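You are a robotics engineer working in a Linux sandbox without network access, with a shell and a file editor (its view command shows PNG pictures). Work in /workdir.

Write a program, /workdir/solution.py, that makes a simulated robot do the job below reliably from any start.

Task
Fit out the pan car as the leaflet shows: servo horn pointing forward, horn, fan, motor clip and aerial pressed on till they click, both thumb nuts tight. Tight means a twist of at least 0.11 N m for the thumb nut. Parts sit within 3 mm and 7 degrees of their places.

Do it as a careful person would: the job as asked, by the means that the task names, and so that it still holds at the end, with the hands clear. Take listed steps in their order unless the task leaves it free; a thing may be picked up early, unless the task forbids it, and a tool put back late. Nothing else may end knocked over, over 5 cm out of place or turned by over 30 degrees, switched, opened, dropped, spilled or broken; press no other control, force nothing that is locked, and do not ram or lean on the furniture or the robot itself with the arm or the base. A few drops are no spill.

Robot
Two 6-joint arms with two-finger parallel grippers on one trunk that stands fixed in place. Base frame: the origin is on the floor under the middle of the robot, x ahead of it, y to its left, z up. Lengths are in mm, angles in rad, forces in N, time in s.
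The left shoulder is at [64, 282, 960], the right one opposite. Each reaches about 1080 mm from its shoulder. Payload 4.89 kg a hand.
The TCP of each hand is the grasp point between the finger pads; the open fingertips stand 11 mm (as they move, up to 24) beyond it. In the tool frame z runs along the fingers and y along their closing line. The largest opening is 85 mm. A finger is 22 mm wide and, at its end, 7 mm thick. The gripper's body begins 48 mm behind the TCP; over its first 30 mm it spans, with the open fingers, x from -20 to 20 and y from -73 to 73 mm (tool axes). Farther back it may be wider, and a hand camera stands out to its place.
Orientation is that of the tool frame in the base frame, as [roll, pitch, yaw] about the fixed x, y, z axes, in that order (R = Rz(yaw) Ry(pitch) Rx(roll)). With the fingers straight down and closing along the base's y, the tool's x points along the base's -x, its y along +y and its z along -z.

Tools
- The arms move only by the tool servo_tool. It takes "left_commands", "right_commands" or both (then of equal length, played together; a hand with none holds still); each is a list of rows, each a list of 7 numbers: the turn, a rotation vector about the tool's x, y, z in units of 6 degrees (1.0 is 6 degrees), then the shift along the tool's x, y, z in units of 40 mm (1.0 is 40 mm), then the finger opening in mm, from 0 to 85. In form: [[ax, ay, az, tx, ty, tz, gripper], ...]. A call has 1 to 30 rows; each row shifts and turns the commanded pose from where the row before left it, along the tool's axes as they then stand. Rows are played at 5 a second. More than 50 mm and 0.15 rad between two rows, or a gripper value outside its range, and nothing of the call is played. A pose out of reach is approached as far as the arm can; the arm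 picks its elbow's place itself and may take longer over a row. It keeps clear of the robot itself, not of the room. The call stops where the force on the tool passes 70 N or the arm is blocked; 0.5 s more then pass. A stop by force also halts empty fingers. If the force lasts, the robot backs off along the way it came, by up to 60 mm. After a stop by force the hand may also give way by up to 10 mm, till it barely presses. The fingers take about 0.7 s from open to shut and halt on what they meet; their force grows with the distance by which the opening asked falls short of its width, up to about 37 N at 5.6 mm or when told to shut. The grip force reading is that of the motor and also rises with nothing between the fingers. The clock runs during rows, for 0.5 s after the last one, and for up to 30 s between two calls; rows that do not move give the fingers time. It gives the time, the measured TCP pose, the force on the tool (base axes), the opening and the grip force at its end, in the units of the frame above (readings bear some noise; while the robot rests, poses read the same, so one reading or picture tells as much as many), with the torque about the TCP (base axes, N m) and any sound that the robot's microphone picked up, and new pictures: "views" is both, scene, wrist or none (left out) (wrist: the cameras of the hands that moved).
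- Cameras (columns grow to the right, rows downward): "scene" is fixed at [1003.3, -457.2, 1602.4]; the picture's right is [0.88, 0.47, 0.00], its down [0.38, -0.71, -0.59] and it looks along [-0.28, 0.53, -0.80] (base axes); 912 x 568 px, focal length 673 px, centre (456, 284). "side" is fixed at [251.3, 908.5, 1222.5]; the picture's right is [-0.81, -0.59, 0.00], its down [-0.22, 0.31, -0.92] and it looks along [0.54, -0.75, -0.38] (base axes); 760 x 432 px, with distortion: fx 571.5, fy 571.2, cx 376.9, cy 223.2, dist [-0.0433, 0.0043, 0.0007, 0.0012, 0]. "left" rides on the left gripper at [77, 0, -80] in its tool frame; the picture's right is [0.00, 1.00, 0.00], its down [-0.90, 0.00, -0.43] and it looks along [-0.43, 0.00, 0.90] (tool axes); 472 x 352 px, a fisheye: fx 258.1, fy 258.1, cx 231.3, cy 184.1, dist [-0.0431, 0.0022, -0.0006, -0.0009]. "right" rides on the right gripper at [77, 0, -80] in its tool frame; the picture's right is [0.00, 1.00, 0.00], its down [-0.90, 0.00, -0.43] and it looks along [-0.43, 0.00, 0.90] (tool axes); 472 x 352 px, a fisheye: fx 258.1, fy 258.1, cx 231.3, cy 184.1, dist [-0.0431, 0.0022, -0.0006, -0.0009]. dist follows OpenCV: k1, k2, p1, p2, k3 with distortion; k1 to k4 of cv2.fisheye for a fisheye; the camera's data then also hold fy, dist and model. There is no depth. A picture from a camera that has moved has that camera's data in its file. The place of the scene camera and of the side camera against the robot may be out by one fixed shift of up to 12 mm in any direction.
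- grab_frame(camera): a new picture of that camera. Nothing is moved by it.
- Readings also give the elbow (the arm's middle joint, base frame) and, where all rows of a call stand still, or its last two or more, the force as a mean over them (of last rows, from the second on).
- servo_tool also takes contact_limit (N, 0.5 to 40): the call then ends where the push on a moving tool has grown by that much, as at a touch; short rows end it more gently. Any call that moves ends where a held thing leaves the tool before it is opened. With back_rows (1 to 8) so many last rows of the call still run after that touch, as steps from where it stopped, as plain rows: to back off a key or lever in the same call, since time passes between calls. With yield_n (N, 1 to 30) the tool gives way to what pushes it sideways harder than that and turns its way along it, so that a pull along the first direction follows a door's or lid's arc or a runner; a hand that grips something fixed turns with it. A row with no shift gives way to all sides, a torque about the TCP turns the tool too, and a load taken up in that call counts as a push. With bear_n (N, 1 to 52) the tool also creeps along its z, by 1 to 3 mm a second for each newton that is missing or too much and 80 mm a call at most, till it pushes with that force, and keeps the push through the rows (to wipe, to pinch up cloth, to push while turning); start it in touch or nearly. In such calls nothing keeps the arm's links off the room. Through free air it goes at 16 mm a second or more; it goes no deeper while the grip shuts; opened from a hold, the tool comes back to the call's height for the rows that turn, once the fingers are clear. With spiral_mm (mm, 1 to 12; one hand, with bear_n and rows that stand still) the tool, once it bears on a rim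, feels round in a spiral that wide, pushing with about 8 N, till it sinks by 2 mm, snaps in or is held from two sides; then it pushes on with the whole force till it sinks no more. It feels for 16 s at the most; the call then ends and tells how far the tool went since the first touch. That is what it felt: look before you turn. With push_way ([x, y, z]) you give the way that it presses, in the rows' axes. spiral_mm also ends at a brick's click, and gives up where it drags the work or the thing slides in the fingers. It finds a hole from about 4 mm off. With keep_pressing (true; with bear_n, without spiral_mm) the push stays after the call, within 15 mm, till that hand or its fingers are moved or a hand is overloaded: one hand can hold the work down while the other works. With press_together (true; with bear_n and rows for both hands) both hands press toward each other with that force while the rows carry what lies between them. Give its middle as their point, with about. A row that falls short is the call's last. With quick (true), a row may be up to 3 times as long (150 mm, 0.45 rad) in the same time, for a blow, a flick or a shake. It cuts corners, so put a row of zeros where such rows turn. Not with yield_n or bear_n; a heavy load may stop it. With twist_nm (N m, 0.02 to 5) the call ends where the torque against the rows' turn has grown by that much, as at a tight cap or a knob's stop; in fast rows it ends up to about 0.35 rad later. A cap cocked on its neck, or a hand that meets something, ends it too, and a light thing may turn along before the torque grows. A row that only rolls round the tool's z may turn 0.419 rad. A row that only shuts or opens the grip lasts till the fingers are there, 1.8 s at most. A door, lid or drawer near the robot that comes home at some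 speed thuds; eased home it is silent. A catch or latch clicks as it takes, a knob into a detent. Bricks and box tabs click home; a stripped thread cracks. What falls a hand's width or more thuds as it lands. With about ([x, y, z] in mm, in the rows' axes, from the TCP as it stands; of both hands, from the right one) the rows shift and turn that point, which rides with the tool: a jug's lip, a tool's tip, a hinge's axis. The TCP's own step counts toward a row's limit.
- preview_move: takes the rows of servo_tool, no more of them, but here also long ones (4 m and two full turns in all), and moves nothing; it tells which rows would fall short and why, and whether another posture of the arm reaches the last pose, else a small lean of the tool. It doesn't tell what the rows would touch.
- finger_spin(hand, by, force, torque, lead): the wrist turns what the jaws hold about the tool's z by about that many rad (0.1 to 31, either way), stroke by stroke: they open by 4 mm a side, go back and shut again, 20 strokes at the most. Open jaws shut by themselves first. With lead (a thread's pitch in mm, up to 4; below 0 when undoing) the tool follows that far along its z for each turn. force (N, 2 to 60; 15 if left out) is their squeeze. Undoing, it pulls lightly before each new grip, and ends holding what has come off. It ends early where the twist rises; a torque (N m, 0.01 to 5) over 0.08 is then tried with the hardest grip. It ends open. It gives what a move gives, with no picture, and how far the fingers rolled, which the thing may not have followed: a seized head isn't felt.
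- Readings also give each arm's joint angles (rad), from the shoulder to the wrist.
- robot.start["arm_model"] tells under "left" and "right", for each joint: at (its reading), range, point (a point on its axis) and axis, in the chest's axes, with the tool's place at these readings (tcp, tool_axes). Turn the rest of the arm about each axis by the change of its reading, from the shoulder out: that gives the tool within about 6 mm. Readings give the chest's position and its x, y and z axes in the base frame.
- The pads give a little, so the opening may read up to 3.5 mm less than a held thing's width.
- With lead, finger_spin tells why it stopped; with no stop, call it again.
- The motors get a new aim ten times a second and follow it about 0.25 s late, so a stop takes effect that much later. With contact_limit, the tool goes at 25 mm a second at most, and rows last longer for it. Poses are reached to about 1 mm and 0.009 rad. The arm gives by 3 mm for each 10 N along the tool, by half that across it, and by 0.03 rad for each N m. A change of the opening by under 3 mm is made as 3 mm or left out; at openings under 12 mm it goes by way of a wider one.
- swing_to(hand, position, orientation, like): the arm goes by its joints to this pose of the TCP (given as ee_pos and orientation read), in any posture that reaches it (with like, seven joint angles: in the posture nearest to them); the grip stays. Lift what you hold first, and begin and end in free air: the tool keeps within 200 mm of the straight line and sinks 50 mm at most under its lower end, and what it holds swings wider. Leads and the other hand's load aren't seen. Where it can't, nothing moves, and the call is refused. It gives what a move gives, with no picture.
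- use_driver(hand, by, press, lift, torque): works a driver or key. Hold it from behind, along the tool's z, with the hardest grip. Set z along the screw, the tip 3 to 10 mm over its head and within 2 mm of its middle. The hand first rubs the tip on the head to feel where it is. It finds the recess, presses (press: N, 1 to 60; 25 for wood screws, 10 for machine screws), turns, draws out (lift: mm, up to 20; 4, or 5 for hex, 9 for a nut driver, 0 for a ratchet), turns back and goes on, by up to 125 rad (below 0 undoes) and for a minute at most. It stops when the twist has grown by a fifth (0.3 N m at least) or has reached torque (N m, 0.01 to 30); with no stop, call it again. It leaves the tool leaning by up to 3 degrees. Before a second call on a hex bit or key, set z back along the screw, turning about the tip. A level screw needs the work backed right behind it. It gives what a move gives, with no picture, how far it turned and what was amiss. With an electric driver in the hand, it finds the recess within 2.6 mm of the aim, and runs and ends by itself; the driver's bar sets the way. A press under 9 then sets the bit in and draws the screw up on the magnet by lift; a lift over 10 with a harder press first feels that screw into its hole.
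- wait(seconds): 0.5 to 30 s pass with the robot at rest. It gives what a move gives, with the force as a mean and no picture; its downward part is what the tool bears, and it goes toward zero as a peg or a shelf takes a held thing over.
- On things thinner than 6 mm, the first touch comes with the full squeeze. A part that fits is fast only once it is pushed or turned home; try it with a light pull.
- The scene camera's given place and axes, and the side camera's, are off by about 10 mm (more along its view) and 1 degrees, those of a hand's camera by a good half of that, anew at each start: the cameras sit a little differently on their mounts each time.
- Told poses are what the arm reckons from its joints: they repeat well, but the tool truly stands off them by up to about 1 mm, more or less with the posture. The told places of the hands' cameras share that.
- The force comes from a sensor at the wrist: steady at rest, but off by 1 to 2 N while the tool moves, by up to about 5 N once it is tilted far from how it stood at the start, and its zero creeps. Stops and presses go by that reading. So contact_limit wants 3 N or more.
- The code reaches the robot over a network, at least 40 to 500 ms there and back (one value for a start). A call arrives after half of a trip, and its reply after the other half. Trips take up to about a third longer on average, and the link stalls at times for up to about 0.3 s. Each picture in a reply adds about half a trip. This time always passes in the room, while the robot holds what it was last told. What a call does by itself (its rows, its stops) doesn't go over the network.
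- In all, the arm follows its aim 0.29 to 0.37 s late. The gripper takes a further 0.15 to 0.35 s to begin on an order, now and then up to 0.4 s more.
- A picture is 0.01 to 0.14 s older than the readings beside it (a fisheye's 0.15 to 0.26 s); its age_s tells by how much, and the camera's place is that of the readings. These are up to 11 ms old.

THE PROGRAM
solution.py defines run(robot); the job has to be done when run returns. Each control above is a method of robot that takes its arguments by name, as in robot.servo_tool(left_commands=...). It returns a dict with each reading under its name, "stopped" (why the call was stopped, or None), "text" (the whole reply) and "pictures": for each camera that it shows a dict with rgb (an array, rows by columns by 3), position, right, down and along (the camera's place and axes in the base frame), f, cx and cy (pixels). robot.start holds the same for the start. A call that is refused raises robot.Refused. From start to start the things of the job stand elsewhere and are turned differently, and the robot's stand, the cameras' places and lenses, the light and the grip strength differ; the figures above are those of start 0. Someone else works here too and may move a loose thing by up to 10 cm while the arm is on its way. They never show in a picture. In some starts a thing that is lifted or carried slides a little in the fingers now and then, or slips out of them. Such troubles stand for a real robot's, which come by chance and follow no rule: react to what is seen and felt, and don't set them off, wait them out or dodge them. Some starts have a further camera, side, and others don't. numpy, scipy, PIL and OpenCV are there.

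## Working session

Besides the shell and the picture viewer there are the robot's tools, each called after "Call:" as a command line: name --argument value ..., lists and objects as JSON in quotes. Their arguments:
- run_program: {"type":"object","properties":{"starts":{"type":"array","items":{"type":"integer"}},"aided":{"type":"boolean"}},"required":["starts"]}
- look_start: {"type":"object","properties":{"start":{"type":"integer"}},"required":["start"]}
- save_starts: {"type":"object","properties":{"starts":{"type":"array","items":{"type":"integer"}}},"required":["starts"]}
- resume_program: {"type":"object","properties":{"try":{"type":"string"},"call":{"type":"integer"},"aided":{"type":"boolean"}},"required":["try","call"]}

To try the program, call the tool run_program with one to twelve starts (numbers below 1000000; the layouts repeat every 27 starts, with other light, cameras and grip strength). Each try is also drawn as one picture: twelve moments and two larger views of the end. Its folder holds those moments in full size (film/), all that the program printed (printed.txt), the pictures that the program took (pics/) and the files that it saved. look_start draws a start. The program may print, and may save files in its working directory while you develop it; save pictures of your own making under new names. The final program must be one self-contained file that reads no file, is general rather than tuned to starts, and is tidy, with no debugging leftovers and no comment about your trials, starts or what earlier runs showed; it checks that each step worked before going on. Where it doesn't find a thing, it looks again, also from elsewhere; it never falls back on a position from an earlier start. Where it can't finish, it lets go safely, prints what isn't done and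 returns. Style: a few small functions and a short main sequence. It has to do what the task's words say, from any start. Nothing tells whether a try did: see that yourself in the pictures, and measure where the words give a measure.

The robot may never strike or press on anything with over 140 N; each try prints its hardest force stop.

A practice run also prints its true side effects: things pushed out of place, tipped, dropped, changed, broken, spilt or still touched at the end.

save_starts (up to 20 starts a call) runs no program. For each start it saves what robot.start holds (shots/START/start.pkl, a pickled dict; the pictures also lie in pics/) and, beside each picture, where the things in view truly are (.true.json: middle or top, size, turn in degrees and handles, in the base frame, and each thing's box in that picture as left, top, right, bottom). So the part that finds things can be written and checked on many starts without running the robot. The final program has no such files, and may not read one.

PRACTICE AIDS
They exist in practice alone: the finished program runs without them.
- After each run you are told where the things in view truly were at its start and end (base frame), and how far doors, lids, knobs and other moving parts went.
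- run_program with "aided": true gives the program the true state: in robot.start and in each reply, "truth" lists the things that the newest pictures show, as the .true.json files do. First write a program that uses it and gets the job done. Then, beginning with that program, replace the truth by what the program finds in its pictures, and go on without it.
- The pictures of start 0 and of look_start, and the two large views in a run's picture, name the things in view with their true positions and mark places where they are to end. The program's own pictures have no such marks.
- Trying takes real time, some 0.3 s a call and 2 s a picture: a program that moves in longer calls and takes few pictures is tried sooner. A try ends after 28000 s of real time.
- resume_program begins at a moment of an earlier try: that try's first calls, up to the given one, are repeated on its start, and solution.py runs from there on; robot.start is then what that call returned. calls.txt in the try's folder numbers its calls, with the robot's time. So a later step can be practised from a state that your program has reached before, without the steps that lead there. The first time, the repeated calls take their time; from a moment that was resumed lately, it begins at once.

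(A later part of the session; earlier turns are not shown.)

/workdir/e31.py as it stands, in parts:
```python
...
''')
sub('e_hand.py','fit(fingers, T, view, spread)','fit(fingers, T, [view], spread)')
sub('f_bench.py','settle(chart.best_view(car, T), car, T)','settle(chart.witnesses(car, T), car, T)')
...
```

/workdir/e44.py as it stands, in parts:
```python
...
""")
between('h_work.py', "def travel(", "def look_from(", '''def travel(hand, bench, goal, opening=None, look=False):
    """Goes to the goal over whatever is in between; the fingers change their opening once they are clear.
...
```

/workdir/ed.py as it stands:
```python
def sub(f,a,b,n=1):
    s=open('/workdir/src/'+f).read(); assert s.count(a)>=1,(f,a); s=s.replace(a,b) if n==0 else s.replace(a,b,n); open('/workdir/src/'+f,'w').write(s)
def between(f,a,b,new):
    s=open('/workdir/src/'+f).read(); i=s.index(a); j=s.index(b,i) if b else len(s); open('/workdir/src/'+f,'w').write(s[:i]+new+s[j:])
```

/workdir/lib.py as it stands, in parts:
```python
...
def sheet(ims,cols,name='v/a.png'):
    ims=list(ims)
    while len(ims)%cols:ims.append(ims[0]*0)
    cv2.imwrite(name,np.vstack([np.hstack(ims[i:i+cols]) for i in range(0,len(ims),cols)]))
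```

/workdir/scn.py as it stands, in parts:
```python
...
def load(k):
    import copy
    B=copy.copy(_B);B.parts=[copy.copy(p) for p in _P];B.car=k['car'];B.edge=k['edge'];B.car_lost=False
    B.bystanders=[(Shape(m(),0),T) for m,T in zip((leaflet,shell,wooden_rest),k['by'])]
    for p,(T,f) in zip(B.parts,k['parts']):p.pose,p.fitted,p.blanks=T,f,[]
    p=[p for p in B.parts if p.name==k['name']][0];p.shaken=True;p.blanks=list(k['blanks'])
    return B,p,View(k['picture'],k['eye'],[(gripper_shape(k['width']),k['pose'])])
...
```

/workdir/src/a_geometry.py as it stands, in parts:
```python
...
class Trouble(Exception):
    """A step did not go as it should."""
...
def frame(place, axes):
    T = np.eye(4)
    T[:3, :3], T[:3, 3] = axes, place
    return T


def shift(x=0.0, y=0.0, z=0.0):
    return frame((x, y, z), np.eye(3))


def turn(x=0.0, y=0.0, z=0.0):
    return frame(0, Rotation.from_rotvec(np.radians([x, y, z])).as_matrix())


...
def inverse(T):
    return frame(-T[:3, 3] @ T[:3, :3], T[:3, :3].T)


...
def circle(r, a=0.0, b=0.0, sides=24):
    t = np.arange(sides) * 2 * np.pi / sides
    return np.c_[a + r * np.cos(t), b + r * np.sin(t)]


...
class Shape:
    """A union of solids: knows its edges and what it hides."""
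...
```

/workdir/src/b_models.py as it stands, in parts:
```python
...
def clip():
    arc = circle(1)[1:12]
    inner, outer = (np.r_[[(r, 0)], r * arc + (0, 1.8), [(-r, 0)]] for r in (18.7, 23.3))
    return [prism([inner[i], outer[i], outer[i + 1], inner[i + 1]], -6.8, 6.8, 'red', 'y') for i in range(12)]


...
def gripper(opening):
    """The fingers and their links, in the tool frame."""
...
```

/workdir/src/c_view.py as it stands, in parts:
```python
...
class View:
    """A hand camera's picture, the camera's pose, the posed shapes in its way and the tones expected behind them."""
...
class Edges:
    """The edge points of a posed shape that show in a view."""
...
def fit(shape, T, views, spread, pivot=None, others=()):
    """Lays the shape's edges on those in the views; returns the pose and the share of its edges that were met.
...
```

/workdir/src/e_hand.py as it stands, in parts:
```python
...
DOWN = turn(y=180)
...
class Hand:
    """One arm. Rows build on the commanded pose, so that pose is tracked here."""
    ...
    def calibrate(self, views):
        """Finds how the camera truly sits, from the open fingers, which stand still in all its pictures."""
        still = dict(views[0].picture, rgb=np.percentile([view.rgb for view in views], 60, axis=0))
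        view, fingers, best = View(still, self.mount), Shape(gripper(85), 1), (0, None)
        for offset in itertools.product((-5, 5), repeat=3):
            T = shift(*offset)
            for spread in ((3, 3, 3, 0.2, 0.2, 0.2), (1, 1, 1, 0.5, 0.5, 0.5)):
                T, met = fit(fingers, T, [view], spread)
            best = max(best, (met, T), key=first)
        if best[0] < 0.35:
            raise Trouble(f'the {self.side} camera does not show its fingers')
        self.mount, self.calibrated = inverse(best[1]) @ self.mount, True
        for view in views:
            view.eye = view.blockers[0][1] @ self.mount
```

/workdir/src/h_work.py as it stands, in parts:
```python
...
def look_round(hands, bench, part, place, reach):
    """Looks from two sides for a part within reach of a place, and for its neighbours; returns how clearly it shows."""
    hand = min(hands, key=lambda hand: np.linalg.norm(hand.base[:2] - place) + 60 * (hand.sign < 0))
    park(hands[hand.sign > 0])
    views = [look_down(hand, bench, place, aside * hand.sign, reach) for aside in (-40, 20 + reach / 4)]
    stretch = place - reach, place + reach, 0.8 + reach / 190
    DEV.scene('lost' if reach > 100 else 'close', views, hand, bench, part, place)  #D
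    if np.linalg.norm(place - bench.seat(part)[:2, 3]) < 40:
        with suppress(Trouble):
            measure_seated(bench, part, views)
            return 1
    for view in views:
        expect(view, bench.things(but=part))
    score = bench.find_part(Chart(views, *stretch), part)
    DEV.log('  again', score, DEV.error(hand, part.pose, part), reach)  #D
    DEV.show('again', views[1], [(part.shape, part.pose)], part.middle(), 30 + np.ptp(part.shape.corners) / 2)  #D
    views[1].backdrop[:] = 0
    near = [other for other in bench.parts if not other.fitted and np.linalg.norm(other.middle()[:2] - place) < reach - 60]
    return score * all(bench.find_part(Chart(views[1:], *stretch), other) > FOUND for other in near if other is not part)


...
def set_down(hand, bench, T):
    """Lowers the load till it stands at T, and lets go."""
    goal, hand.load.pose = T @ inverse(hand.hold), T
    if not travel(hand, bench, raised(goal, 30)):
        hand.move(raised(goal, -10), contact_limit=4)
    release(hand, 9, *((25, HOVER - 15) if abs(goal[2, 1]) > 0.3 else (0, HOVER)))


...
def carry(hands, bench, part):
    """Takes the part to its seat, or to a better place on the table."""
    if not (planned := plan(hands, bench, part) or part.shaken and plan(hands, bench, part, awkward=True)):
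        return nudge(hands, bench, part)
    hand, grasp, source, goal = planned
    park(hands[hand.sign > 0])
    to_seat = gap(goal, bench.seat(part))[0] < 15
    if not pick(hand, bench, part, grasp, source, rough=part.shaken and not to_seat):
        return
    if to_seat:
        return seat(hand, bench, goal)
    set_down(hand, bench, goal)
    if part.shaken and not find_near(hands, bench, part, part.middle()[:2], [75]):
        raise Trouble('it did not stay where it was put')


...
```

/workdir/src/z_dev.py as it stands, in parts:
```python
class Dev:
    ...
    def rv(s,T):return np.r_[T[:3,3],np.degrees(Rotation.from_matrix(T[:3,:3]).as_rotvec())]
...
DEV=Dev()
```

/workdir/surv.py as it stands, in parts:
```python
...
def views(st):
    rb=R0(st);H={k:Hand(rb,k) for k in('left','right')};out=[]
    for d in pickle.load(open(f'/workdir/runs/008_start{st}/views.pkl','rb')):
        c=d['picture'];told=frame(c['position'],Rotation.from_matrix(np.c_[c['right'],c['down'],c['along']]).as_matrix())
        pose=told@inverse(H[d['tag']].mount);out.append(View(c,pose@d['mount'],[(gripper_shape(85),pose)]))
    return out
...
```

```bash
cd /workdir && ls runs/039_start1010/pics; cat runs/039_start1010/dev.txt | cut -c1-200
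```

```text
000_left.json
000_left.png
000_right.json
000_right.png
000_scene.json
000_scene.png
000_side.json
000_side.png
002_right.json
002_right.png
004_right.json
004_right.png
005_right.json
005_right.png
007_right.json
007_right.png
    #1 t3.0 l 8  at [560.1 520.3 999.6] err [ 0.1  0.3 -0.4] F [-0.9  0.8  0.1] w 85.3  
    #2 t5.7 r 10  at [ 759.8 -259.9  949.6] err [-0.2  0.1 -0.4] F [-0.3  0.5 -0.5] w 85.3  
    #3 t8.4 r 9  at [760.1 -59.5 949.8] err [ 0.1  0.5 -0.2] F [-0.5  0.  -0.6] w 85.3  
    #4 t10.9 r 8  at [930.1 -59.6 929.6] err [ 0.1  0.4 -0.4] F [ 0.3  0.9 -0.5] w 85.3  
    #5 t13.5 r 9  at [ 930.1 -259.7  930. ] err [0.1 0.3 0. ] F [ 0.   2.  -0.2] w 85.3  
== END
    #6 t19.7 r 13  at [ 560.1 -519.5  999.4] err [ 0.1  0.5 -0.6] F [-0.3  1.4 -0.6] w 85.3  
```

```bash
cd /workdir && for s in 1005 1008 1009; do d=runs/039_start$s; sed -n '/== aerial/,$p' $d/dev.txt | grep -A8 TROUBLE | cut -c1-150; echo; done; for s in 1006 1011 1012; do sed -n '/== aerial/,$p' runs/039_start$s/dev.txt | grep -E "contact_limit': 6|seated" | cut -c1-150; done
python3 - <<'EOF'
import cv2,numpy as np
ims=[cv2.imread(f'/workdir/runs/039_start1010/pics/00{i}_right.png') for i in (2,4,5,7)]
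p=np.percentile(ims,60,axis=0).astype(np.uint8)
cv2.imwrite('/workdir/v/a.png',np.vstack([np.hstack(ims[:3]),np.hstack([ims[3],p,cv2.imread('/workdir/runs/039_start1010/pics/000_right.png')])]))
EOF
```

```text
  TROUBLE aerial it has slid down in the fingers
    #340 t1200.1 l 2  at [817.6 203.2 849.8] err [ 0.  -0.3 -0.2] F [-0.6  0.7  0.1] w 3.2  
    #341 t1203.5 l 12  at [736.7 485.9 916.5] err [-0.1  0.3  0.8] F [-0.4  0.8  0.2] w 3.2  
    #342 t1208.5 l 4 {'contact_limit': 6} at [737.1 485.7 825.8] err [ 0.3  0.1 15.1] F [-0.6  0.6  0.7] w 3.2 STOP stopped in row 4 (left hand): touc
    #343 t1210.3 l 3  at [737.  485.7 825.8] err [0.2 0.1 0. ] F [-0.8  1.1  0.2] w 12.8  
    #344 t1211.9 l 3  at [737.  485.5 871.5] err [ 0.2 -0.1  0.7] F [-1.2  0.4  0.4] w 12.8  
    #345 t1214.2 l 6  at [736.4 446.1 900.1] err [-0.2  0.6  0.1] F [-1.8  0.4  0.1] w 85.1  
    #346 t1216.6 l 6  at [737.1 543.  900.1] err [ 0.5 -0.   0.1] F [-1.  -0.1  0. ] w 85.1  
 find aerial [0.61 0.61] [1. 1.]  [736.76 484.89 740.    -0.     0.    -1.32]

  TROUBLE aerial it has slid down in the fingers
    #431 t1324.7 l 2  at [836.4 140.5 849.5] err [ 0.3  0.1 -0.5] F [ 0.1 -0.6 -0.8] w 3.1  
    #432 t1327.5 l 10  at [791.3 350.3 915.1] err [ 0.4  0.4 -0.7] F [ 0.  -0.6 -0.7] w 3.1  
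    #433 t1332.3 l 4 {'contact_limit': 6} at [791.4 349.8 823.4] err [ 0.5 -0.1 12.6] F [ 0.2 -0.5  0.7] w 3.1 STOP stopped in row 4 (left hand): touc
    #434 t1334.0 l 3  at [791.3 349.8 823.4] err [ 0.4 -0.1  0. ] F [ 0.  -0.9 -0.2] w 12.7  
    #435 t1335.3 l 3  at [791.2 349.6 868.1] err [ 0.3 -0.3 -0.3] F [ 0.2 -0.4 -0.9] w 12.7  
    #436 t1337.0 l 5  at [790.3 310.1 899.6] err [-0.1  0.2 -0.4] F [-0.1 -0.8 -0.2] w 85.2  
    #437 t1339.1 l 6  at [790.6 407.6 900. ] err [0.2 0.2 0. ] F [-0.2 -0.9 -1.2] w 85.2  
 find aerial [0.61 0.61] [1. 1.]  [790.97 349.99 740.    -0.    -0.    88.21]

  TROUBLE aerial it has slid down in the fingers
    #392 t1310.6 l 2  at [821.6 333.5 849.7] err [ 0.2  0.3 -0.3] F [-0.5 -0.8  0. ] w 3.2  
    #393 t1313.9 l 12  at [746.2 622.4 915. ] err [-0.3  0.3 -0.6] F [-0.6 -1.  -0.3] w 3.2  
    #394 t1318.9 l 4 {'contact_limit': 6} at [746.6 622.  819.1] err [ 0.1 -0.1  8.5] F [-0.7 -0.4  1.3] w 3.2 STOP stopped in row 4 (left hand): touc
    #395 t1320.6 l 3  at [746.6 622.  819.1] err [ 0.1 -0.1  0. ] F [-0.8 -0.2  0.3] w 12.7  
    #396 t1322.0 l 3  at [746.5 622.  864.4] err [ 0.  -0.1  0.3] F [-1.  -0.3  0. ] w 12.7  
    #397 t1324.3 l 8  at [746.9 582.5 899.7] err [-0.   0.1 -0.3] F [-0.1 -0.2 -0.1] w 85.3  
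    #398 t1326.4 l 6  at [746.8 680.2 899.7] err [-0.1  0.3 -0.3] F [-0.4 -0.8 -0.2] w 85.3  
 find aerial [0.56 0.55] [1. 1.]  [745.32 622.51 740.    -0.     0.   120.21]

    #373 t1221.3 l 6 {'contact_limit': 6} at [885.1 264.1 821.4] err [0.1 0.1 0. ] F [0.1 0.2 0.2] w 3.1  
  seated [0.   0.   2.03]
    #340 t1073.9 l 6 {'contact_limit': 6} at [837.9 248.4 820.9] err [ 0.2  0.1 -0.6] F [ 0.3 -0.2 -0.6] w 3.1  
  seated [0.   0.   2.21]
    #325 t1126.0 l 6 {'contact_limit': 6} at [873.9 286.2 821.4] err [ 0.3 -0.  -0.2] F [-0.3  0.9  0. ] w 3.3  
  seated [0.   0.   1.88]
```

View /workdir/v/a.png

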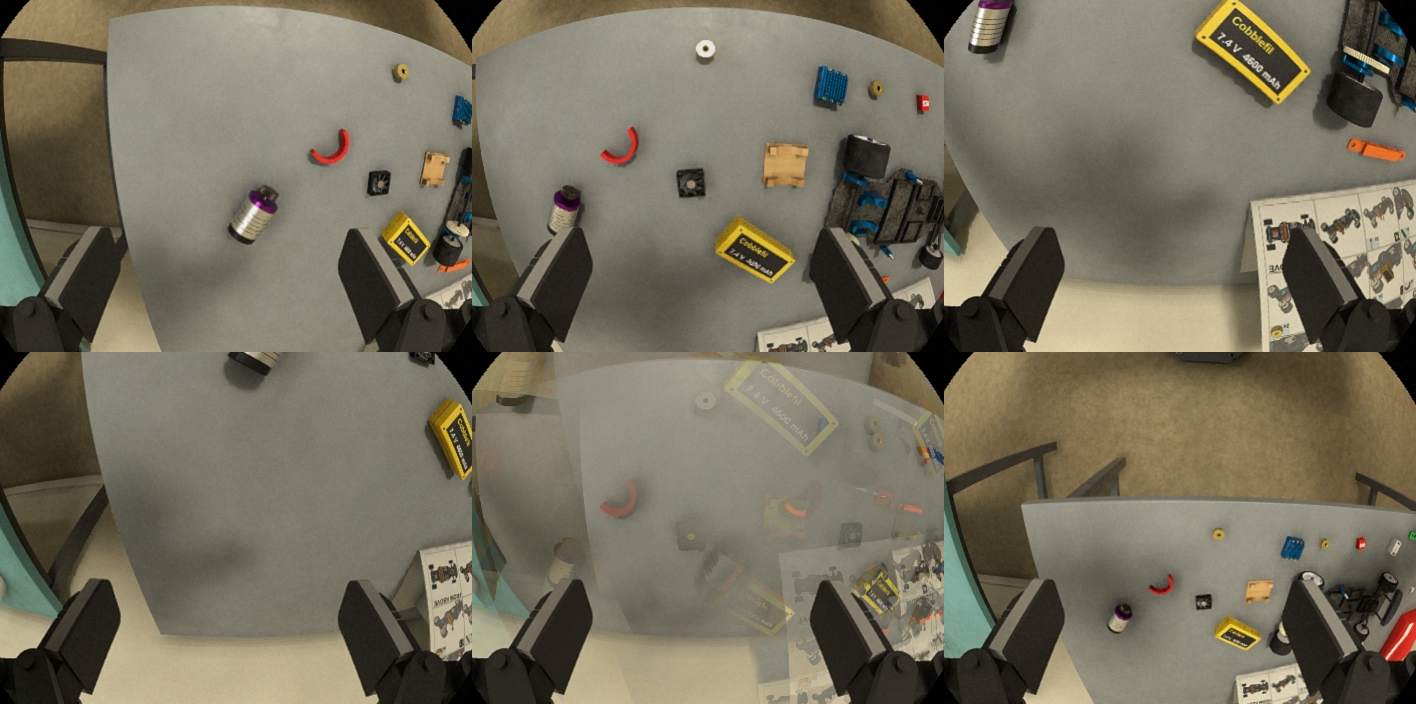

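```bash
cd /workdir && cat src/c_view.py; cat lib.py
```

```text
# ---------------------------------------------------------------- measuring in pictures

def stress_hue(change):
    """Weighs a change of colour a little more than a change of brightness."""
    return 1.3 * change - 0.4 * change.mean(-1, keepdims=True)


class View:
    """A hand camera's picture, the camera's pose, the posed shapes in its way and the tones expected behind them."""

    def __init__(self, picture, eye, blockers=()):
        self.picture, self.rgb = picture, picture['rgb']
        self.focal, self.centre = np.array([picture['f'], picture['fy']]), np.array([picture['cx'], picture['cy']])
        self.bend = np.r_[picture['dist'][::-1], 1]
        self.eye, self.blockers, self.backdrop = eye, list(blockers), np.zeros(self.rgb.shape, np.float32)
        self.smooth = cv2.GaussianBlur(self.rgb.astype(np.float32), (0, 0), 0.7)
        dx, dy = (stress_hue(cv2.Sobel(self.smooth, -1, *order, scale=1 / 8)) for order in ((1, 0), (0, 1)))
        tensor = np.dstack([(dx * dx).sum(-1), (dx * dy).sum(-1), (dy * dy).sum(-1)])
        self.tensor = cv2.GaussianBlur(tensor / (4 + 0.06 * self.smooth.mean(-1, keepdims=True)) ** 2, (0, 0), 0.8)

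    def project(self, points):
        local = apply(inverse(self.eye), points)
        r = np.hypot(local[..., 0], local[..., 1]) + 1e-9
        angle = np.arctan2(r, local[..., 2])
        return self.centre + self.focal * local[..., :2] * (angle * np.polyval(self.bend, angle ** 2) / r)[..., None]

    def inside(self, pixels, border=5):
        size = np.array(self.rgb.shape[1::-1])
        return (((pixels > border) & (pixels < size - 1 - border)).all(-1)
                & (np.linalg.norm(pixels - self.centre, axis=-1) < 0.52 * size[0] - border))

    def sees(self, points, others=()):
        seen = self.inside(self.project(points))
        for shape, T in self.blockers + list(others):
            back = inverse(T)
            seen[seen] = ~shape.hides(apply(back, self.eye[:3, 3]), apply(back, points[seen]), margin=0.6)
        return seen


def sample(image, pixels):
    return cv2.remap(image, pixels.astype(np.float32), None, cv2.INTER_LINEAR)


class Edges:
    """The edge points of a posed shape that show in a view."""

    def __init__(self, view, shape, T, others=()):
        index = shape.outline_from(apply(inverse(T), view.eye[:3, 3]))
        index = index[view.sees(apply(T, shape.points[index]), others)]
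        if len(index) < 8:
            raise Trouble('too little of it shows')
        self.view, self.points = view, shape.points[index]
        self.pixels = self.at(T)
        self.along = unit(view.project(apply(T, self.points + 0.1 * shape.tangents[index])) - self.pixels)
        self.across = self.along[:, ::-1] * (1, -1)

    def at(self, T):
        return self.view.project(apply(T, self.points))

    def strength(self, pixels):
        """The mean contrast across the edges, for each set of places in the picture."""
        u, v = self.across.T
        square = (sample(self.view.tensor, pixels) * np.c_[u * u, 2 * u * v, v * v].astype(np.float32)).sum(-1)
        return (square / (1 + square)).mean(-1)

    def peaks(self, reach):
        """For each point the offset in pixels of the strong edge near it, and that edge's weight."""
        steps = np.arange(-reach - 0.5, reach + 1, 0.5)
        lines = self.pixels[:, None] + steps[:, None] * self.across[:, None]
        colours = sum(sample(self.view.smooth, lines + k * self.along[:, None]) for k in (-1.5, 0, 1.5)) / 3
        change = np.linalg.norm(stress_hue(colours[:, 2:] - colours[:, :-2]), axis=-1)
        c, steps = change / (4 + 0.06 * colours.mean((1, 2)))[:, None], steps[2:-2]
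        crest = (c[:, 1:-1] >= c[:, :-2]) & (c[:, 1:-1] > c[:, 2:])
        best = (crest * np.minimum(c[:, 1:-1], 3) * np.exp(-(steps / reach) ** 2)).argmax(1)
        before, at, after = (c[np.arange(len(c)), best + k] for k in range(3))
        fine = np.clip(0.25 * (after - before) / np.maximum(2 * at - before - after, 1e-6), -0.25, 0.25)
        return steps[best] + fine, crest.any(1) * at ** 2 / (1 + at ** 2)


def fit(shape, T, views, spread, pivot=None, others=()):
    """Lays the shape's edges on those in the views; returns the pose and the share of its edges that were met.

    spread tells how far T may be off: along the pivot's axes, then about them.
    """
    pivot, spread = shift(*apply(T, shape.middle)) if pivot is None else pivot, np.array(spread, float)

    def posed(x):
        return pivot @ shift(*(x * spread)[:3]) @ turn(*(x * spread)[3:]) @ inverse(pivot) @ T

    def linearise(x):
        for edges in (Edges(view, shape, posed(x), others) for view in views):
            yield edges, np.stack([(edges.at(posed(x + 0.01 * d)) - edges.pixels) / 0.01 for d in np.eye(6)])

    x = np.zeros(6)
    for scale in (1.3, 0.4):
        steps = scale * np.r_[np.zeros((1, 6)), np.random.default_rng(0).normal(size=(1500, 6))]
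        merit = np.mean([edges.strength(edges.pixels + np.tensordot(steps, motion, 1)) for edges, motion in linearise(x)], 0)
        x = x + steps[np.argmax(merit - 0.001 * ((x + steps) ** 2).sum(1))]
    for reach in (3, 2, 2, 1.5):
        table = np.hstack([np.r_[(motion * edges.across).sum(-1), edges.peaks(reach)] for edges, motion in linearise(x)])
        slopes, (offsets, weights), step = table[:6], table[6:], np.zeros(6)
        for _ in range(6):
            trust = weights / (1 + (4 * (offsets - step @ slopes) / reach) ** 2)
            step = np.linalg.solve((slopes * trust) @ slopes.T + np.eye(6), (slopes * trust) @ offsets - x)
        x = x + step
    return posed(x), trust.mean()
import glob,pickle,json,time,sys
exec(compile(''.join(open(f).read() for f in sorted(glob.glob('/workdir/src/[a-z]_*.py'))),'src','exec'))
np.set_printoptions(suppress=True,linewidth=200,precision=2)
def overlay(v,items,c,half,n=360,gam=0.7):
    c=np.asarray(c,float);d=c-v.eye[:3,3];L=np.linalg.norm(d);d/=L
    r=unit(v.eye[:3,0]-d*(d@v.eye[:3,0]));dn=np.cross(d,r);a=np.linspace(-half,half,n)
    qq=v.project(c+a[None,:,None]*r+a[:,None,None]*dn).astype(np.float32)
    im=cv2.remap(v.rgb[:,:,::-1],qq,None,cv2.INTER_CUBIC);im=(np.clip(im/230.,0,1)**gam*255).astype(np.uint8)
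    for k,(sh,T) in enumerate(items):
        try:e=Edges(v,sh,T,[o for j,o in enumerate(items) if j!=k])
        except Trouble:continue
        D=apply(T,e.points)-v.eye[:3,3];D=D[D@d>1];D=D*(L/(D@d))[:,None]
        for x,y in zip(D@r,D@dn):
            if max(abs(x),abs(y))<half:cv2.circle(im,(int(round((x+half)/2/half*(n-1)*16)),int(round((y+half)/2/half*(n-1)*16))),12,[(0,255,0),(0,255,255),(255,0,255)][k%3],-1,cv2.LINE_AA,4)
    return im
def sheet(ims,cols,name='v/a.png'):
    ims=list(ims)
    while len(ims)%cols:ims.append(ims[0]*0)
    cv2.imwrite(name,np.vstack([np.hstack(ims[i:i+cols]) for i in range(0,len(ims),cols)]))
```

```bash
cd /workdir && grep -l "== aerial" runs/0{2[6-9],3[0-9]}_*/dev.txt | grep -v -E "0(29|30|31|32|33|34)_" | wc -l; grep "TROUBLE aerial" runs/0{2[6-8],3[5-9]}_*/dev.txt | cut -c1-120; echo; for d in runs/0{27,28,35,38,39}_*; do echo -n "$(basename $d) slips $(grep -c 'TROUBLE.*slipped' $d/dev.txt) slides: "; grep -E "^  hold" $d/dev.txt | sed 's/\[ */[/g' | python3 -c "
import sys,re
L=sys.stdin.read().split('\n');n=0
for l in L:
    m=re.findall(r'\[([^\]]*)\]',l)
    if m and abs(float(m[0].split()[2]))>1.6:n+=1
print(n)"; done
```

```text
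39
runs/038_start1005/dev.txt:  TROUBLE aerial it sits askew in the fingers
runs/038_start1005/dev.txt:  TROUBLE aerial the car is not where it was
runs/039_start1005/dev.txt:  TROUBLE aerial it has slid down in the fingers
runs/039_start1008/dev.txt:  TROUBLE aerial it has slid down in the fingers
runs/039_start1009/dev.txt:  TROUBLE aerial it has slid down in the fingers

027_start16 slips 2 slides: 0
027_start24 slips 1 slides: 0
027_start25 slips 0 slides: 0
027_start26 slips 0 slides: 1
027_start27 slips 1 slides: 1
027_start29 slips 0 slides: 0
027_start30 slips 1 slides: 2
027_start31 slips 0 slides: 2
028_start28 slips 0 slides: 0
028_start32 slips 3 slides: 0
028_start33 slips 0 slides: 0
028_start34 slips 0 slides: 1
028_start35 slips 0 slides: 0
028_start36 slips 0 slides: 0
028_start37 slips 1 slides: 2
028_start57 slips 1 slides: 0
035_start1000 slips 0 slides: 0
035_start1007 slips 0 slides: 0
035_start1014 slips 0 slides: 0
035_start1017 slips 1 slides: 0
035_start1018 slips 0 slides: 0
035_start1019 slips 0 slides: 0
035_start1022 slips 0 slides: 2
035_start1023 slips 0 slides: 0
035_start999 slips 0 slides: 0
038_start1001 slips 1 slides: 4
038_start1002 slips 0 slides: 0
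038_start1003 slips 2 slides: 1
038_start1004 slips 0 slides: 2
038_start1005 slips 2 slides: 0
038_start1014 slips 0 slides: 0
038_start999 slips 0 slides: 0
039_start1005 slips 1 slides: 0
039_start1006 slips 0 slides: 0
039_start1008 slips 0 slides: 0
039_start1009 slips 1 slides: 2
039_start1010 slips 0 slides: 0
039_start1011 slips 0 slides: 0
039_start1012 slips 0 slides: 0
039_start1015 slips 2 slides: 0
```

```bash
cd /workdir && export OMP_NUM_THREADS=1 && cat > t51.py <<'EOF'
from lib import *
def pic(d,n,side):
    j=json.load(open(f'{d}/pics/{n}_{side}.json'));j['rgb']=cv2.imread(f'{d}/pics/{n}_{side}.png')[:,:,::-1].copy();return j
d='runs/039_start1010'
print({k:v for k,v in pic(d,'000','right').items() if k!='rgb'})
c=pic(d,'000','right');c2=pic(d,'002','right')
pose=shift(760,-260,950)@turn(y=5)@DOWN
axes=Rotation.from_matrix(np.c_[c2['right'],c2['down'],c2['along']]).as_matrix()
mount=inverse(pose)@frame(c2['position'],axes);print(DEV.rv(mount))
still=dict(c,rgb=np.percentile([pic(d,n,'right')['rgb'] for n in('002','004','005','007')],60,axis=0))
view,fingers=View(still,mount),Shape(gripper(85),1)
ims=[]
for offset in list(itertools.product((-5,5),repeat=3))+list(itertools.product((-10,0,10),repeat=3)):
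    T=shift(*offset)
    for spread in ((3,3,3,.2,.2,.2),(1,1,1,.5,.5,.5)):T,met=fit(fingers,T,[view],spread)
    print(offset,round(met,2),DEV.rv(T))
EOF
python3 t51.py
```

```text
{'position': [468.3, -126.3, 1136.8], 'right': [0.0016, 1.0, 0.0011], 'down': [0.9023, -0.0019, 0.4309], 'along': [0.4309, 0.0004, -0.9023], 'f': 258.1, 'cx': 231.3, 'cy': 184.1, 'fy': 258.1, 'dist': [-0.0431, 0.0022, -0.0006, -0.0009], 'model': 'fisheye', 'age_s': 0.224}
[ 77.88   0.9  -79.01 -20.24 -20.1   88.33]
(-5, -5, -5) 0.19 [ -5.55  -0.09 -13.46  -0.     0.17   0.25]
(-5, -5, 5) 0.11 [-5.58 -0.19  0.31 -0.08 -0.26 -0.15]
(-5, 5, -5) 0.21 [ -5.5   -0.28 -14.26   0.19   0.46  -0.26]
(-5, 5, 5) 0.1 [-5.58 -0.18  0.3  -0.12 -0.28 -0.17]
(5, -5, -5) 0.17 [ 10.16  -8.16 -14.66  -0.36   0.76   0.09]
(5, -5, 5) 0.13 [  6.63 -11.5   -4.14  -0.36   0.45  -0.02]
(5, 5, -5) 0.15 [ 9.77  8.07 -9.73 -0.6  -0.15 -0.13]
(5, 5, 5) 0.08 [-4.03 -0.45  1.84 -1.    0.09 -0.03]
(-10, -10, -10) 0.16 [  2.05 -17.21  -8.9    0.44   0.15   0.49]
(-10, -10, 0) 0.08 [-12.35  -6.07  -0.48   0.14   0.04   0.01]
(-10, -10, 10) 0.08 [-13.69  -6.62   6.4   -0.49  -0.15   0.4 ]
(-10, 0, -10) 0.25 [ -5.55  -0.14 -16.94   0.02   0.34   0.1 ]
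(-10, 0, 0) 0.13 [-5.47 -0.17 -3.75  0.03  0.19  0.04]
(-10, 0, 10) 0.11 [-5.49  0.06  1.7  -0.66  0.   -0.02]
(-10, 10, -10) 0.21 [ -5.5   -0.27 -14.24   0.2    0.47  -0.22]
(-10, 10, 0) 0.11 [-9.73  2.15  2.54  0.41  0.12 -0.2 ]
(-10, 10, 10) 0.08 [-14.82   6.94   7.32   0.06  -0.29   0.19]
(0, -10, -10) 0.18 [  5.99 -12.11 -11.69  -0.07   0.47   0.04]
(0, -10, 0) 0.13 [  6.4  -11.58  -4.18  -0.42   0.39   0.15]
(0, -10, 10) 0.1 [  7.07 -11.33   6.11   0.29   0.03  -0.17]
(0, 0, -10) 0.26 [ -5.52  -0.14 -17.02   0.02   0.49   0.08]
(0, 0, 0) 0.1 [-5.59 -0.19  0.31 -0.13 -0.33 -0.21]
(0, 0, 10) 0.11 [-5.49  0.03  1.69 -0.68  0.01 -0.13]
(0, 10, -10) 0.15 [ 1.38 17.15 -8.84 -0.51 -0.06 -0.25]
(0, 10, 0) 0.15 [ 1.4  17.13 -8.77 -0.47  0.03 -0.26]
(0, 10, 10) 0.12 [ 0.69 16.4   6.08 -0.29  0.1   0.18]
(10, -10, -10) 0.16 [  9.96  -8.08 -14.78  -0.44   0.68   0.54]
(10, -10, 0) 0.13 [  6.37 -11.6   -4.2   -0.41   0.4    0.2 ]
(10, -10, 10) 0.1 [  6.92 -11.58   6.25   0.54  -0.16  -0.34]
(10, 0, -10) 0.51 [ 18.85   0.13 -21.51  -0.01   0.47   0.36]
(10, 0, 0) 0.13 [16.04  2.61 -5.82 -0.28 -0.07  0.13]
(10, 0, 10) 0.08 [13.2  -5.94  7.57  0.59 -0.14 -0.65]
(10, 10, -10) 0.17 [  9.8    8.03 -15.49  -0.57  -0.08  -0.05]
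(10, 10, 0) 0.15 [ 9.79  8.05 -9.75 -0.6  -0.14 -0.14]
(10, 10, 10) 0.1 [12.97  5.32 -0.37 -0.41 -0.01 -0.  ]
```

```bash
cd /workdir && export OMP_NUM_THREADS=1 && cat > t52.py <<'EOF'
from lib import *
nom=frame((77,0,-80),Rotation.from_matrix(np.c_[(0,1,0),(-.9,0,-.43),(-.43,0,.9)]).as_matrix())
seen={};rows=[]
for d in sorted(glob.glob('runs/0[1-3]*_start*')):
    st=sorted(glob.glob(d+'/state*.pkl'));n=d.split('start')[1]
    if not st or n in seen or int(st[0][-7:-4])>30:continue
    seen[n]=1
    for h in pickle.load(open(st[0],'rb'))['hands']:rows.append(DEV.rv(inverse(nom)@h[1]))
rows=np.array(rows);print(len(rows),'mean',rows.mean(0),'sd',rows.std(0),'\nmin',rows.min(0),'\nmax',rows.max(0));print(np.sort(rows[:,2]).round());print(np.sort(rows[:,1]).round());print(np.sort(rows[:,0]).round())
def pic(d,n,side):
    j=json.load(open(f'{d}/pics/{n}_{side}.json'));j['rgb']=cv2.imread(f'{d}/pics/{n}_{side}.png')[:,:,::-1].copy();return j
d='runs/039_start1010';c2=pic(d,'002','right')
pose=shift(760,-260,950)@turn(y=5)@DOWN
mount=inverse(pose)@frame(c2['position'],Rotation.from_matrix(np.c_[c2['right'],c2['down'],c2['along']]).as_matrix())
still=dict(c2,rgb=np.percentile([pic(d,n,'right')['rgb'] for n in('002','004','005','007')],60,axis=0))
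view,fingers=View(still,mount),Shape(gripper(85),1);ims=[]
for o in ((18.85,.13,-21.5),(-5.5,0,-20),(-5.5,0,-25)):
    T=shift(*o)
    for spread in ((3,3,3,.2,.2,.2),(1,1,1,.5,.5,.5)):T,met=fit(fingers,T,[view],spread)
    print(met,DEV.rv(T),DEV.rv(inverse(nom)@inverse(T)@mount))
    im=cv2.resize((np.clip(still['rgb'][200:,:,::-1]/200,0,1)**.6*255).astype(np.uint8),None,fx=3,fy=3,interpolation=cv2.INTER_CUBIC)
    for x,y in Edges(view,fingers,T).pixels:cv2.circle(im,(int(3*x+1),int(3*(y-200)+1)),1,(0,255,0),-1)
    ims.append(im)
sheet(ims[:2],1)
EOF
python3 t52.py
```

```text
158 mean [-0.26  0.21  0.67  0.1   0.11 -0.08] sd [3.52 3.39 6.98 0.34 0.34 0.34] 
min [-11.11  -9.   -14.05  -0.7   -0.79  -0.8 ] 
max [ 8.69  7.39 22.83  0.93  0.89  0.71]
[-14. -14. -14. -13. -12. -11. -10. -10. -10. -10.  -9.  -9.  -9.  -9.  -9.  -9.  -8.  -8.  -8.  -8.  -8.  -8.  -8.  -7.  -7.  -7.  -7.  -6.  -6.  -6.  -6.  -5.  -5.  -5.  -5.  -5.  -5.  -5.  -5.
  -4.  -4.  -4.  -4.  -4.  -3.  -3.  -3.  -3.  -3.  -3.  -3.  -3.  -3.  -2.  -2.  -2.  -2.  -2.  -2.  -2.  -1.  -1.  -1.  -1.  -1.  -1.  -0.  -0.  -0.  -0.  -0.   0.   0.   0.   0.   0.   1.   1.
   1.   1.   1.   1.   1.   1.   1.   1.   2.   2.   2.   2.   2.   2.   2.   3.   3.   3.   3.   3.   3.   3.   3.   3.   3.   3.   3.   4.   4.   4.   4.   4.   4.   4.   4.   5.   5.   5.   5.
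   5.   5.   6.   6.   6.   6.   6.   6.   6.   6.   6.   6.   7.   7.   8.   8.   8.   8.   8.   9.   9.   9.   9.   9.   9.   9.  10.  10.  11.  11.  11.  11.  11.  12.  12.  13.  13.  14.  17.
  20.  23.]
[-9. -8. -8. -7. -7. -7. -6. -6. -6. -5. -5. -5. -5. -5. -5. -5. -4. -4. -4. -4. -4. -4. -3. -3. -3. -3. -3. -3. -3. -3. -3. -3. -3. -2. -2. -2. -2. -2. -2. -2. -2. -2. -1. -1. -1. -1. -1. -1. -1.
 -1. -1. -1. -1. -1. -1. -1. -1. -1. -1. -1. -1. -1. -1. -1. -1. -1. -1. -0. -0. -0. -0. -0. -0. -0. -0. -0.  0.  0.  0.  0.  0.  1.  1.  1.  1.  1.  1.  1.  1.  1.  1.  1.  1.  1.  1.  1.  1.  1.
  1.  2.  2.  2.  2.  2.  2.  2.  2.  2.  2.  2.  2.  2.  2.  2.  2.  2.  2.  2.  2.  3.  3.  3.  3.  3.  3.  3.  3.  3.  3.  3.  3.  3.  3.  4.  4.  4.  4.  4.  4.  4.  4.  5.  5.  5.  5.  5.  5.
  5.  6.  6.  6.  6.  6.  7.  7.  7.  7.  7.]
[-11.  -9.  -8.  -8.  -8.  -7.  -7.  -6.  -6.  -6.  -6.  -5.  -5.  -5.  -5.  -5.  -5.  -5.  -4.  -4.  -4.  -4.  -4.  -4.  -4.  -4.  -3.  -3.  -3.  -3.  -3.  -3.  -3.  -3.  -3.  -3.  -3.  -2.  -2.
  -2.  -2.  -2.  -2.  -2.  -2.  -2.  -2.  -2.  -2.  -2.  -2.  -2.  -1.  -1.  -1.  -1.  -1.  -1.  -1.  -1.  -1.  -1.  -1.  -1.  -1.  -1.  -1.  -1.  -1.  -1.  -1.  -1.  -1.  -1.  -0.  -0.  -0.  -0.
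  -0.  -0.  -0.  -0.  -0.  -0.   0.   0.   0.   0.   0.   0.   0.   0.   1.   1.   1.   1.   1.   1.   1.   1.   1.   1.   1.   1.   1.   1.   1.   1.   2.   2.   2.   2.   2.   2.   2.   2.   2.
   2.   2.   2.   2.   2.   2.   2.   2.   2.   3.   3.   3.   3.   3.   3.   3.   3.   3.   4.   4.   4.   4.   4.   4.   4.   4.   4.   4.   5.   5.   5.   5.   5.   5.   5.   6.   6.   7.   8.
   8.   9.]
0.5108197589043967 [ 18.84   0.18 -21.52   0.05   0.43   0.47] [ 0.19  5.92 28.26 -0.61  0.33 -0.4 ]
0.3065988534389356 [ -5.59  -0.08 -20.22   0.     0.37   0.29] [  0.55 -15.56  16.67  -0.55   0.22  -0.26]
0.3106765105515403 [ -5.58  -0.22 -21.97   0.13   0.42  -0.17] [  1.24 -16.36  18.3   -0.6    0.13   0.21]
```

View /workdir/v/a.png

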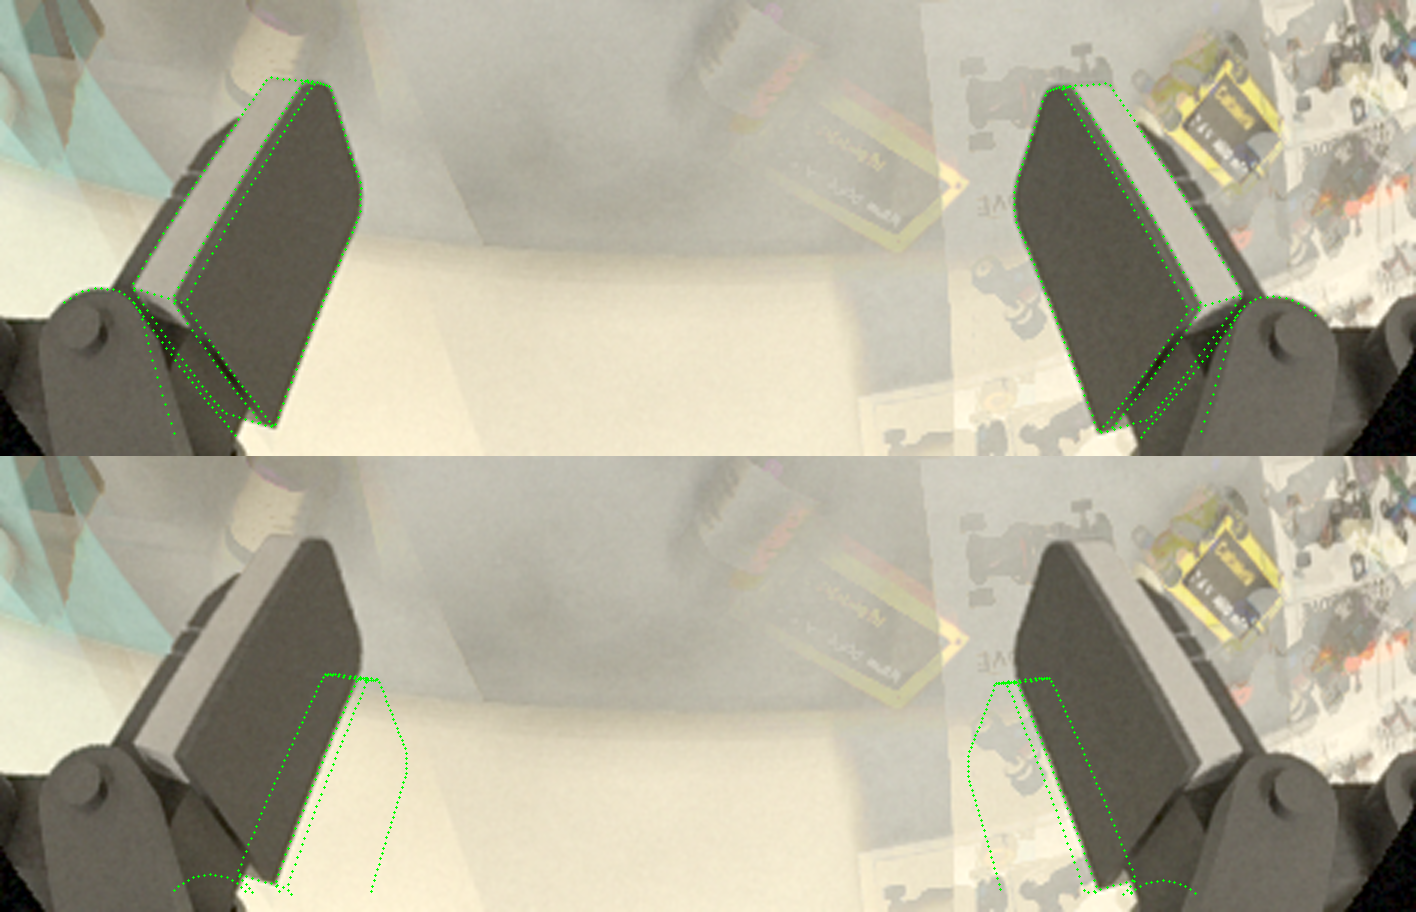

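```bash
cd /workdir && sed -n '425,434p' runs/039_start1008/calls.txt | cut -c1-200; cat > solution.py <<'EOF'
import numpy as np
def run(robot):
    def rep(r):
        t=r.get('truth') or []
        if isinstance(t,dict):t=t.get('things',t)
        print(r['t'],r['left_ee_pos'],r['left_gripper_width'],r['left_finger_force'],[(x['centre'],x.get('tilt')) for x in t if 'aerial' in x['name']])
    r=robot.servo_tool(left_commands=[[0]*7]*2,views='wrist');rep(r)
    for k in range(2):
        r=robot.servo_tool(left_commands=[[0,0,0,0,0,-.3,0],[0,0,0,0,0,-.5,0],[0,0,0,0,0,-.3,0],[0]*7],views='wrist');rep(r)
EOF
```

```text
425 1311.3 s servo_tool
426 1313.2 s servo_tool
427 1314.4 s servo_tool
428 1315.8 s servo_tool
429 1318.9 s servo_tool
430 1323.6 s servo_tool
431 1324.7 s servo_tool
432 1327.5 s servo_tool
433 1332.3 s servo_tool
434 1334.0 s servo_tool
```

Call:
resume_program --try "runs/039_start1008" --call 428 --aided true

```text
start 1008: the program ran to its end; ended at 1320 s after 3 calls; force stops 0; side effects: pc aerial is still touched; picture: runs/040_start1008/film.png
truly, at the start (base frame, mm): pan car chassis middle [845.0, 116.0, 769.0], turned -90.0 degrees; steering servo middle [669.0, 238.0, 761.0], turned 29.0 degrees; radio receiver middle [653.0, 387.0, 748.0], turned 84.0 degrees; speed controller middle [660.0, -159.0, 752.0], turned -138.0 degrees; lap transponder middle [664.0, 39.0, 747.0], turned 23.0 degrees; short race battery middle [964.0, -120.0, 752.0], turned 82.0 degrees; battery strap middle [897.0, -313.0, 745.0], turned -15.0 degrees; foam bumper middle [871.0, 377.0, 749.0], turned 19.0 degrees; bumper brace middle [1005.0, 105.0, 744.0], turned -4.0 degrees; brushless motor middle [652.0, -56.0, 758.0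], turned 178.0 degrees; servo horn middle [797.0, 497.0, 745.0], turned -82.0 degrees; cooling fan middle [666.0, 150.0, 745.0], turned 119.0 degrees; motor clip middle [804.0, -243.0, 747.0], turned -68.0 degrees; aerial mast middle [790.0, 350.0, 782.0], turned -95.0 degrees; thumb nut middle [892.0, -201.0, 746.0], turned 13.0 degrees; thumb nut middle [727.0, -232.0, 746.0], turned -106.0 degrees
truly, at the end (base frame, mm): pan car chassis middle [840.0, 117.0, 769.0], turned -90.0 degrees; steering servo middle [830.0, 188.0, 770.0], turned -90.0 degrees; radio receiver middle [803.0, 140.0, 757.0], turned 90.0 degrees; speed controller middle [875.0, 140.0, 761.0], turned -90.0 degrees; lap transponder middle [840.0, 231.0, 767.0], turned 90.0 degrees; short race battery middle [840.0, 76.0, 762.0], turned 90.0 degrees; battery strap middle [840.0, 76.0, 779.0], turned -89.0 degrees; foam bumper middle [839.0, 278.0, 758.0], turned -90.0 degrees; bumper brace middle [840.0, 273.0, 771.0], turned -90.0 degrees; brushless motor middle [847.0, 8.0, 769.0], turned -90.0 degrees; servo horn middle [841.0, 197.0, 792.0], turned -91.0 degrees; cooling fan middle [875.0, 140.0, 774.0], turned 90.0 degrees; motor clip middle [822.0, 8.0, 780.0], turned 90.0 degrees; aerial mast middle [791.0, 349.0, 872.0], turned -100.0 degrees; thumb nut middle [780.0, 76.0, 784.0], turned 17.0 degrees; thumb nut middle [900.0, 77.0, 784.0], turned -67.0 degrees
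1316.9 [791.0, 349.4, 825.0] 3.1 44.1 [([791.0, 349.0, 784.0], 0)]
1318.5 [790.1, 349.4, 869.1] 3.1 44.0 [([790.0, 349.0, 828.0], 0)]
1320.1 [790.8, 349.3, 913.8] 3.1 43.3 [([791.0, 349.0, 872.0], 0)]
```

```bash
cd /workdir && export OMP_NUM_THREADS=1 && cat > t53.py <<'EOF'
from lib import *
nom=frame((77,0,-80),Rotation.from_matrix(np.c_[(0,1,0),(-.9,0,-.43),(-.43,0,.9)]).as_matrix())
seen={};fingers=Shape(gripper(85),1);t0=time.time();mets=[]
for d in sorted(glob.glob('runs/03[5-9]*_start*')+glob.glob('runs/02[78]*_start*')):
    st=sorted(glob.glob(d+'/state*.pkl'));n=d.split('start')[1]
    if not st or n in seen or int(st[0][-7:-4])>30:continue
    seen[n]=1
    V=[v for v in pickle.load(open(d+'/views.pkl','rb')) if v['tag']=='survey']
    for h,vs in zip(pickle.load(open(st[0],'rb'))['hands'],(V[4:12],V[:4])):
        view=View(dict(vs[0]['picture'],rgb=np.percentile([v['picture']['rgb'] for v in vs],60,axis=0)),h[1])
        T,met=fit(fingers,np.eye(4),[view],(1,1,1,.5,.5,.5));mets.append(met)
print(np.sort(mets),time.time()-t0)
EOF
python3 t53.py
```

```text
[0.48 0.48 0.49 0.5  0.52 0.52 0.52 0.53 0.53 0.54 0.54 0.54 0.54 0.54 0.54 0.54 0.55 0.55 0.55 0.55 0.55 0.55 0.56 0.56 0.56 0.56 0.57 0.57 0.57 0.57 0.57 0.57 0.57 0.57 0.57 0.57 0.57 0.57 0.57
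 0.57 0.58 0.58 0.58 0.58 0.58 0.58 0.58 0.58 0.58 0.59 0.59 0.59 0.59 0.59 0.59 0.59 0.59 0.59 0.59 0.59 0.59 0.6  0.6  0.6  0.6  0.6  0.61 0.61 0.61 0.61 0.62 0.62 0.62 0.62 0.62 0.62] 14.819709777832031
```

```bash
cd /workdir && export OMP_NUM_THREADS=1 && cat > e45.py <<'EOF'
from ed import *
between('e_hand.py', "        view, fingers, best = View(still", "        for view in views:\n            view.eye", '''        view, fingers, best = View(still, self.mount), Shape(gripper(85), 1), (0, None)
        offsets = sorted(itertools.product((-7, 0, 7), (-7, 0, 7), range(-40, 41, 10)), key=lambda offset: np.abs(offset).sum())
        for T in (shift(*self.mount[:3, :3] @ offset) for offset in offsets):
            for spread in ((3, 3, 3, 0.2, 0.2, 0.2), (1, 1, 1, 0.5, 0.5, 0.5), (1, 1, 1, 0.5, 0.5, 0.5)):
                T, met = fit(fingers, T, [view], spread)
            best = max(best, (met, T), key=first)
            if met > 0.47:
                break
        if best[0] < 0.36:
            raise Trouble(f'the {self.side} camera does not show its fingers')
        self.mount, self.calibrated = inverse(best[1]) @ self.mount, True
''')
sub('h_work.py', "    set_down(hand, bench, goal)\n    if part.shaken", "    set_down(hand, bench, goal)\n    part.misses.clear()\n    if part.shaken")
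EOF
python3 e45.py && cat > t54.py <<'EOF'
from lib import *
import types
seen={};rng=np.random.default_rng(1);errs=[]
runs=sorted(glob.glob('runs/03[5-9]*_start*')+glob.glob('runs/02[78]*_start*'))[int(sys.argv[1])::2]
for d in runs:
    st=sorted(glob.glob(d+'/state*.pkl'))
    if not st or int(st[0][-7:-4])>30:continue
    V=[v for v in pickle.load(open(d+'/views.pkl','rb')) if v['tag']=='survey']
    for h,vs in zip(pickle.load(open(st[0],'rb'))['hands'],(V[4:12],V[:4])):
        off=rng.normal(size=6)*(6,6,14,.4,.4,.4)
        me=types.SimpleNamespace(mount=h[1]@shift(*off[:3])@turn(*off[3:]),side='x');t0=time.time()
        views=[View(v['picture'],v['eye'],[(None,v['pose'])]) for v in vs]
        try:Hand.calibrate(me,views);e=DEV.rv(inverse(h[1])@me.mount)
        except Trouble:e=np.full(6,99.)
        errs.append(e)
        if abs(e[:3]).max()>.5 or abs(e[3:]).max()>.25:print(d,off,e,round(time.time()-t0,1))
errs=np.array(errs);print(len(errs),np.sqrt((errs**2).mean(0)))
EOF
(python3 t54.py 0 > v/c0.txt 2>&1 & python3 t54.py 1 > v/c1.txt 2>&1; wait); cat v/c0.txt v/c1.txt
```

```text
52 [0.07 0.03 0.01 0.02 0.03 0.02]
46 [0.08 0.03 0.02 0.02 0.03 0.02]
```

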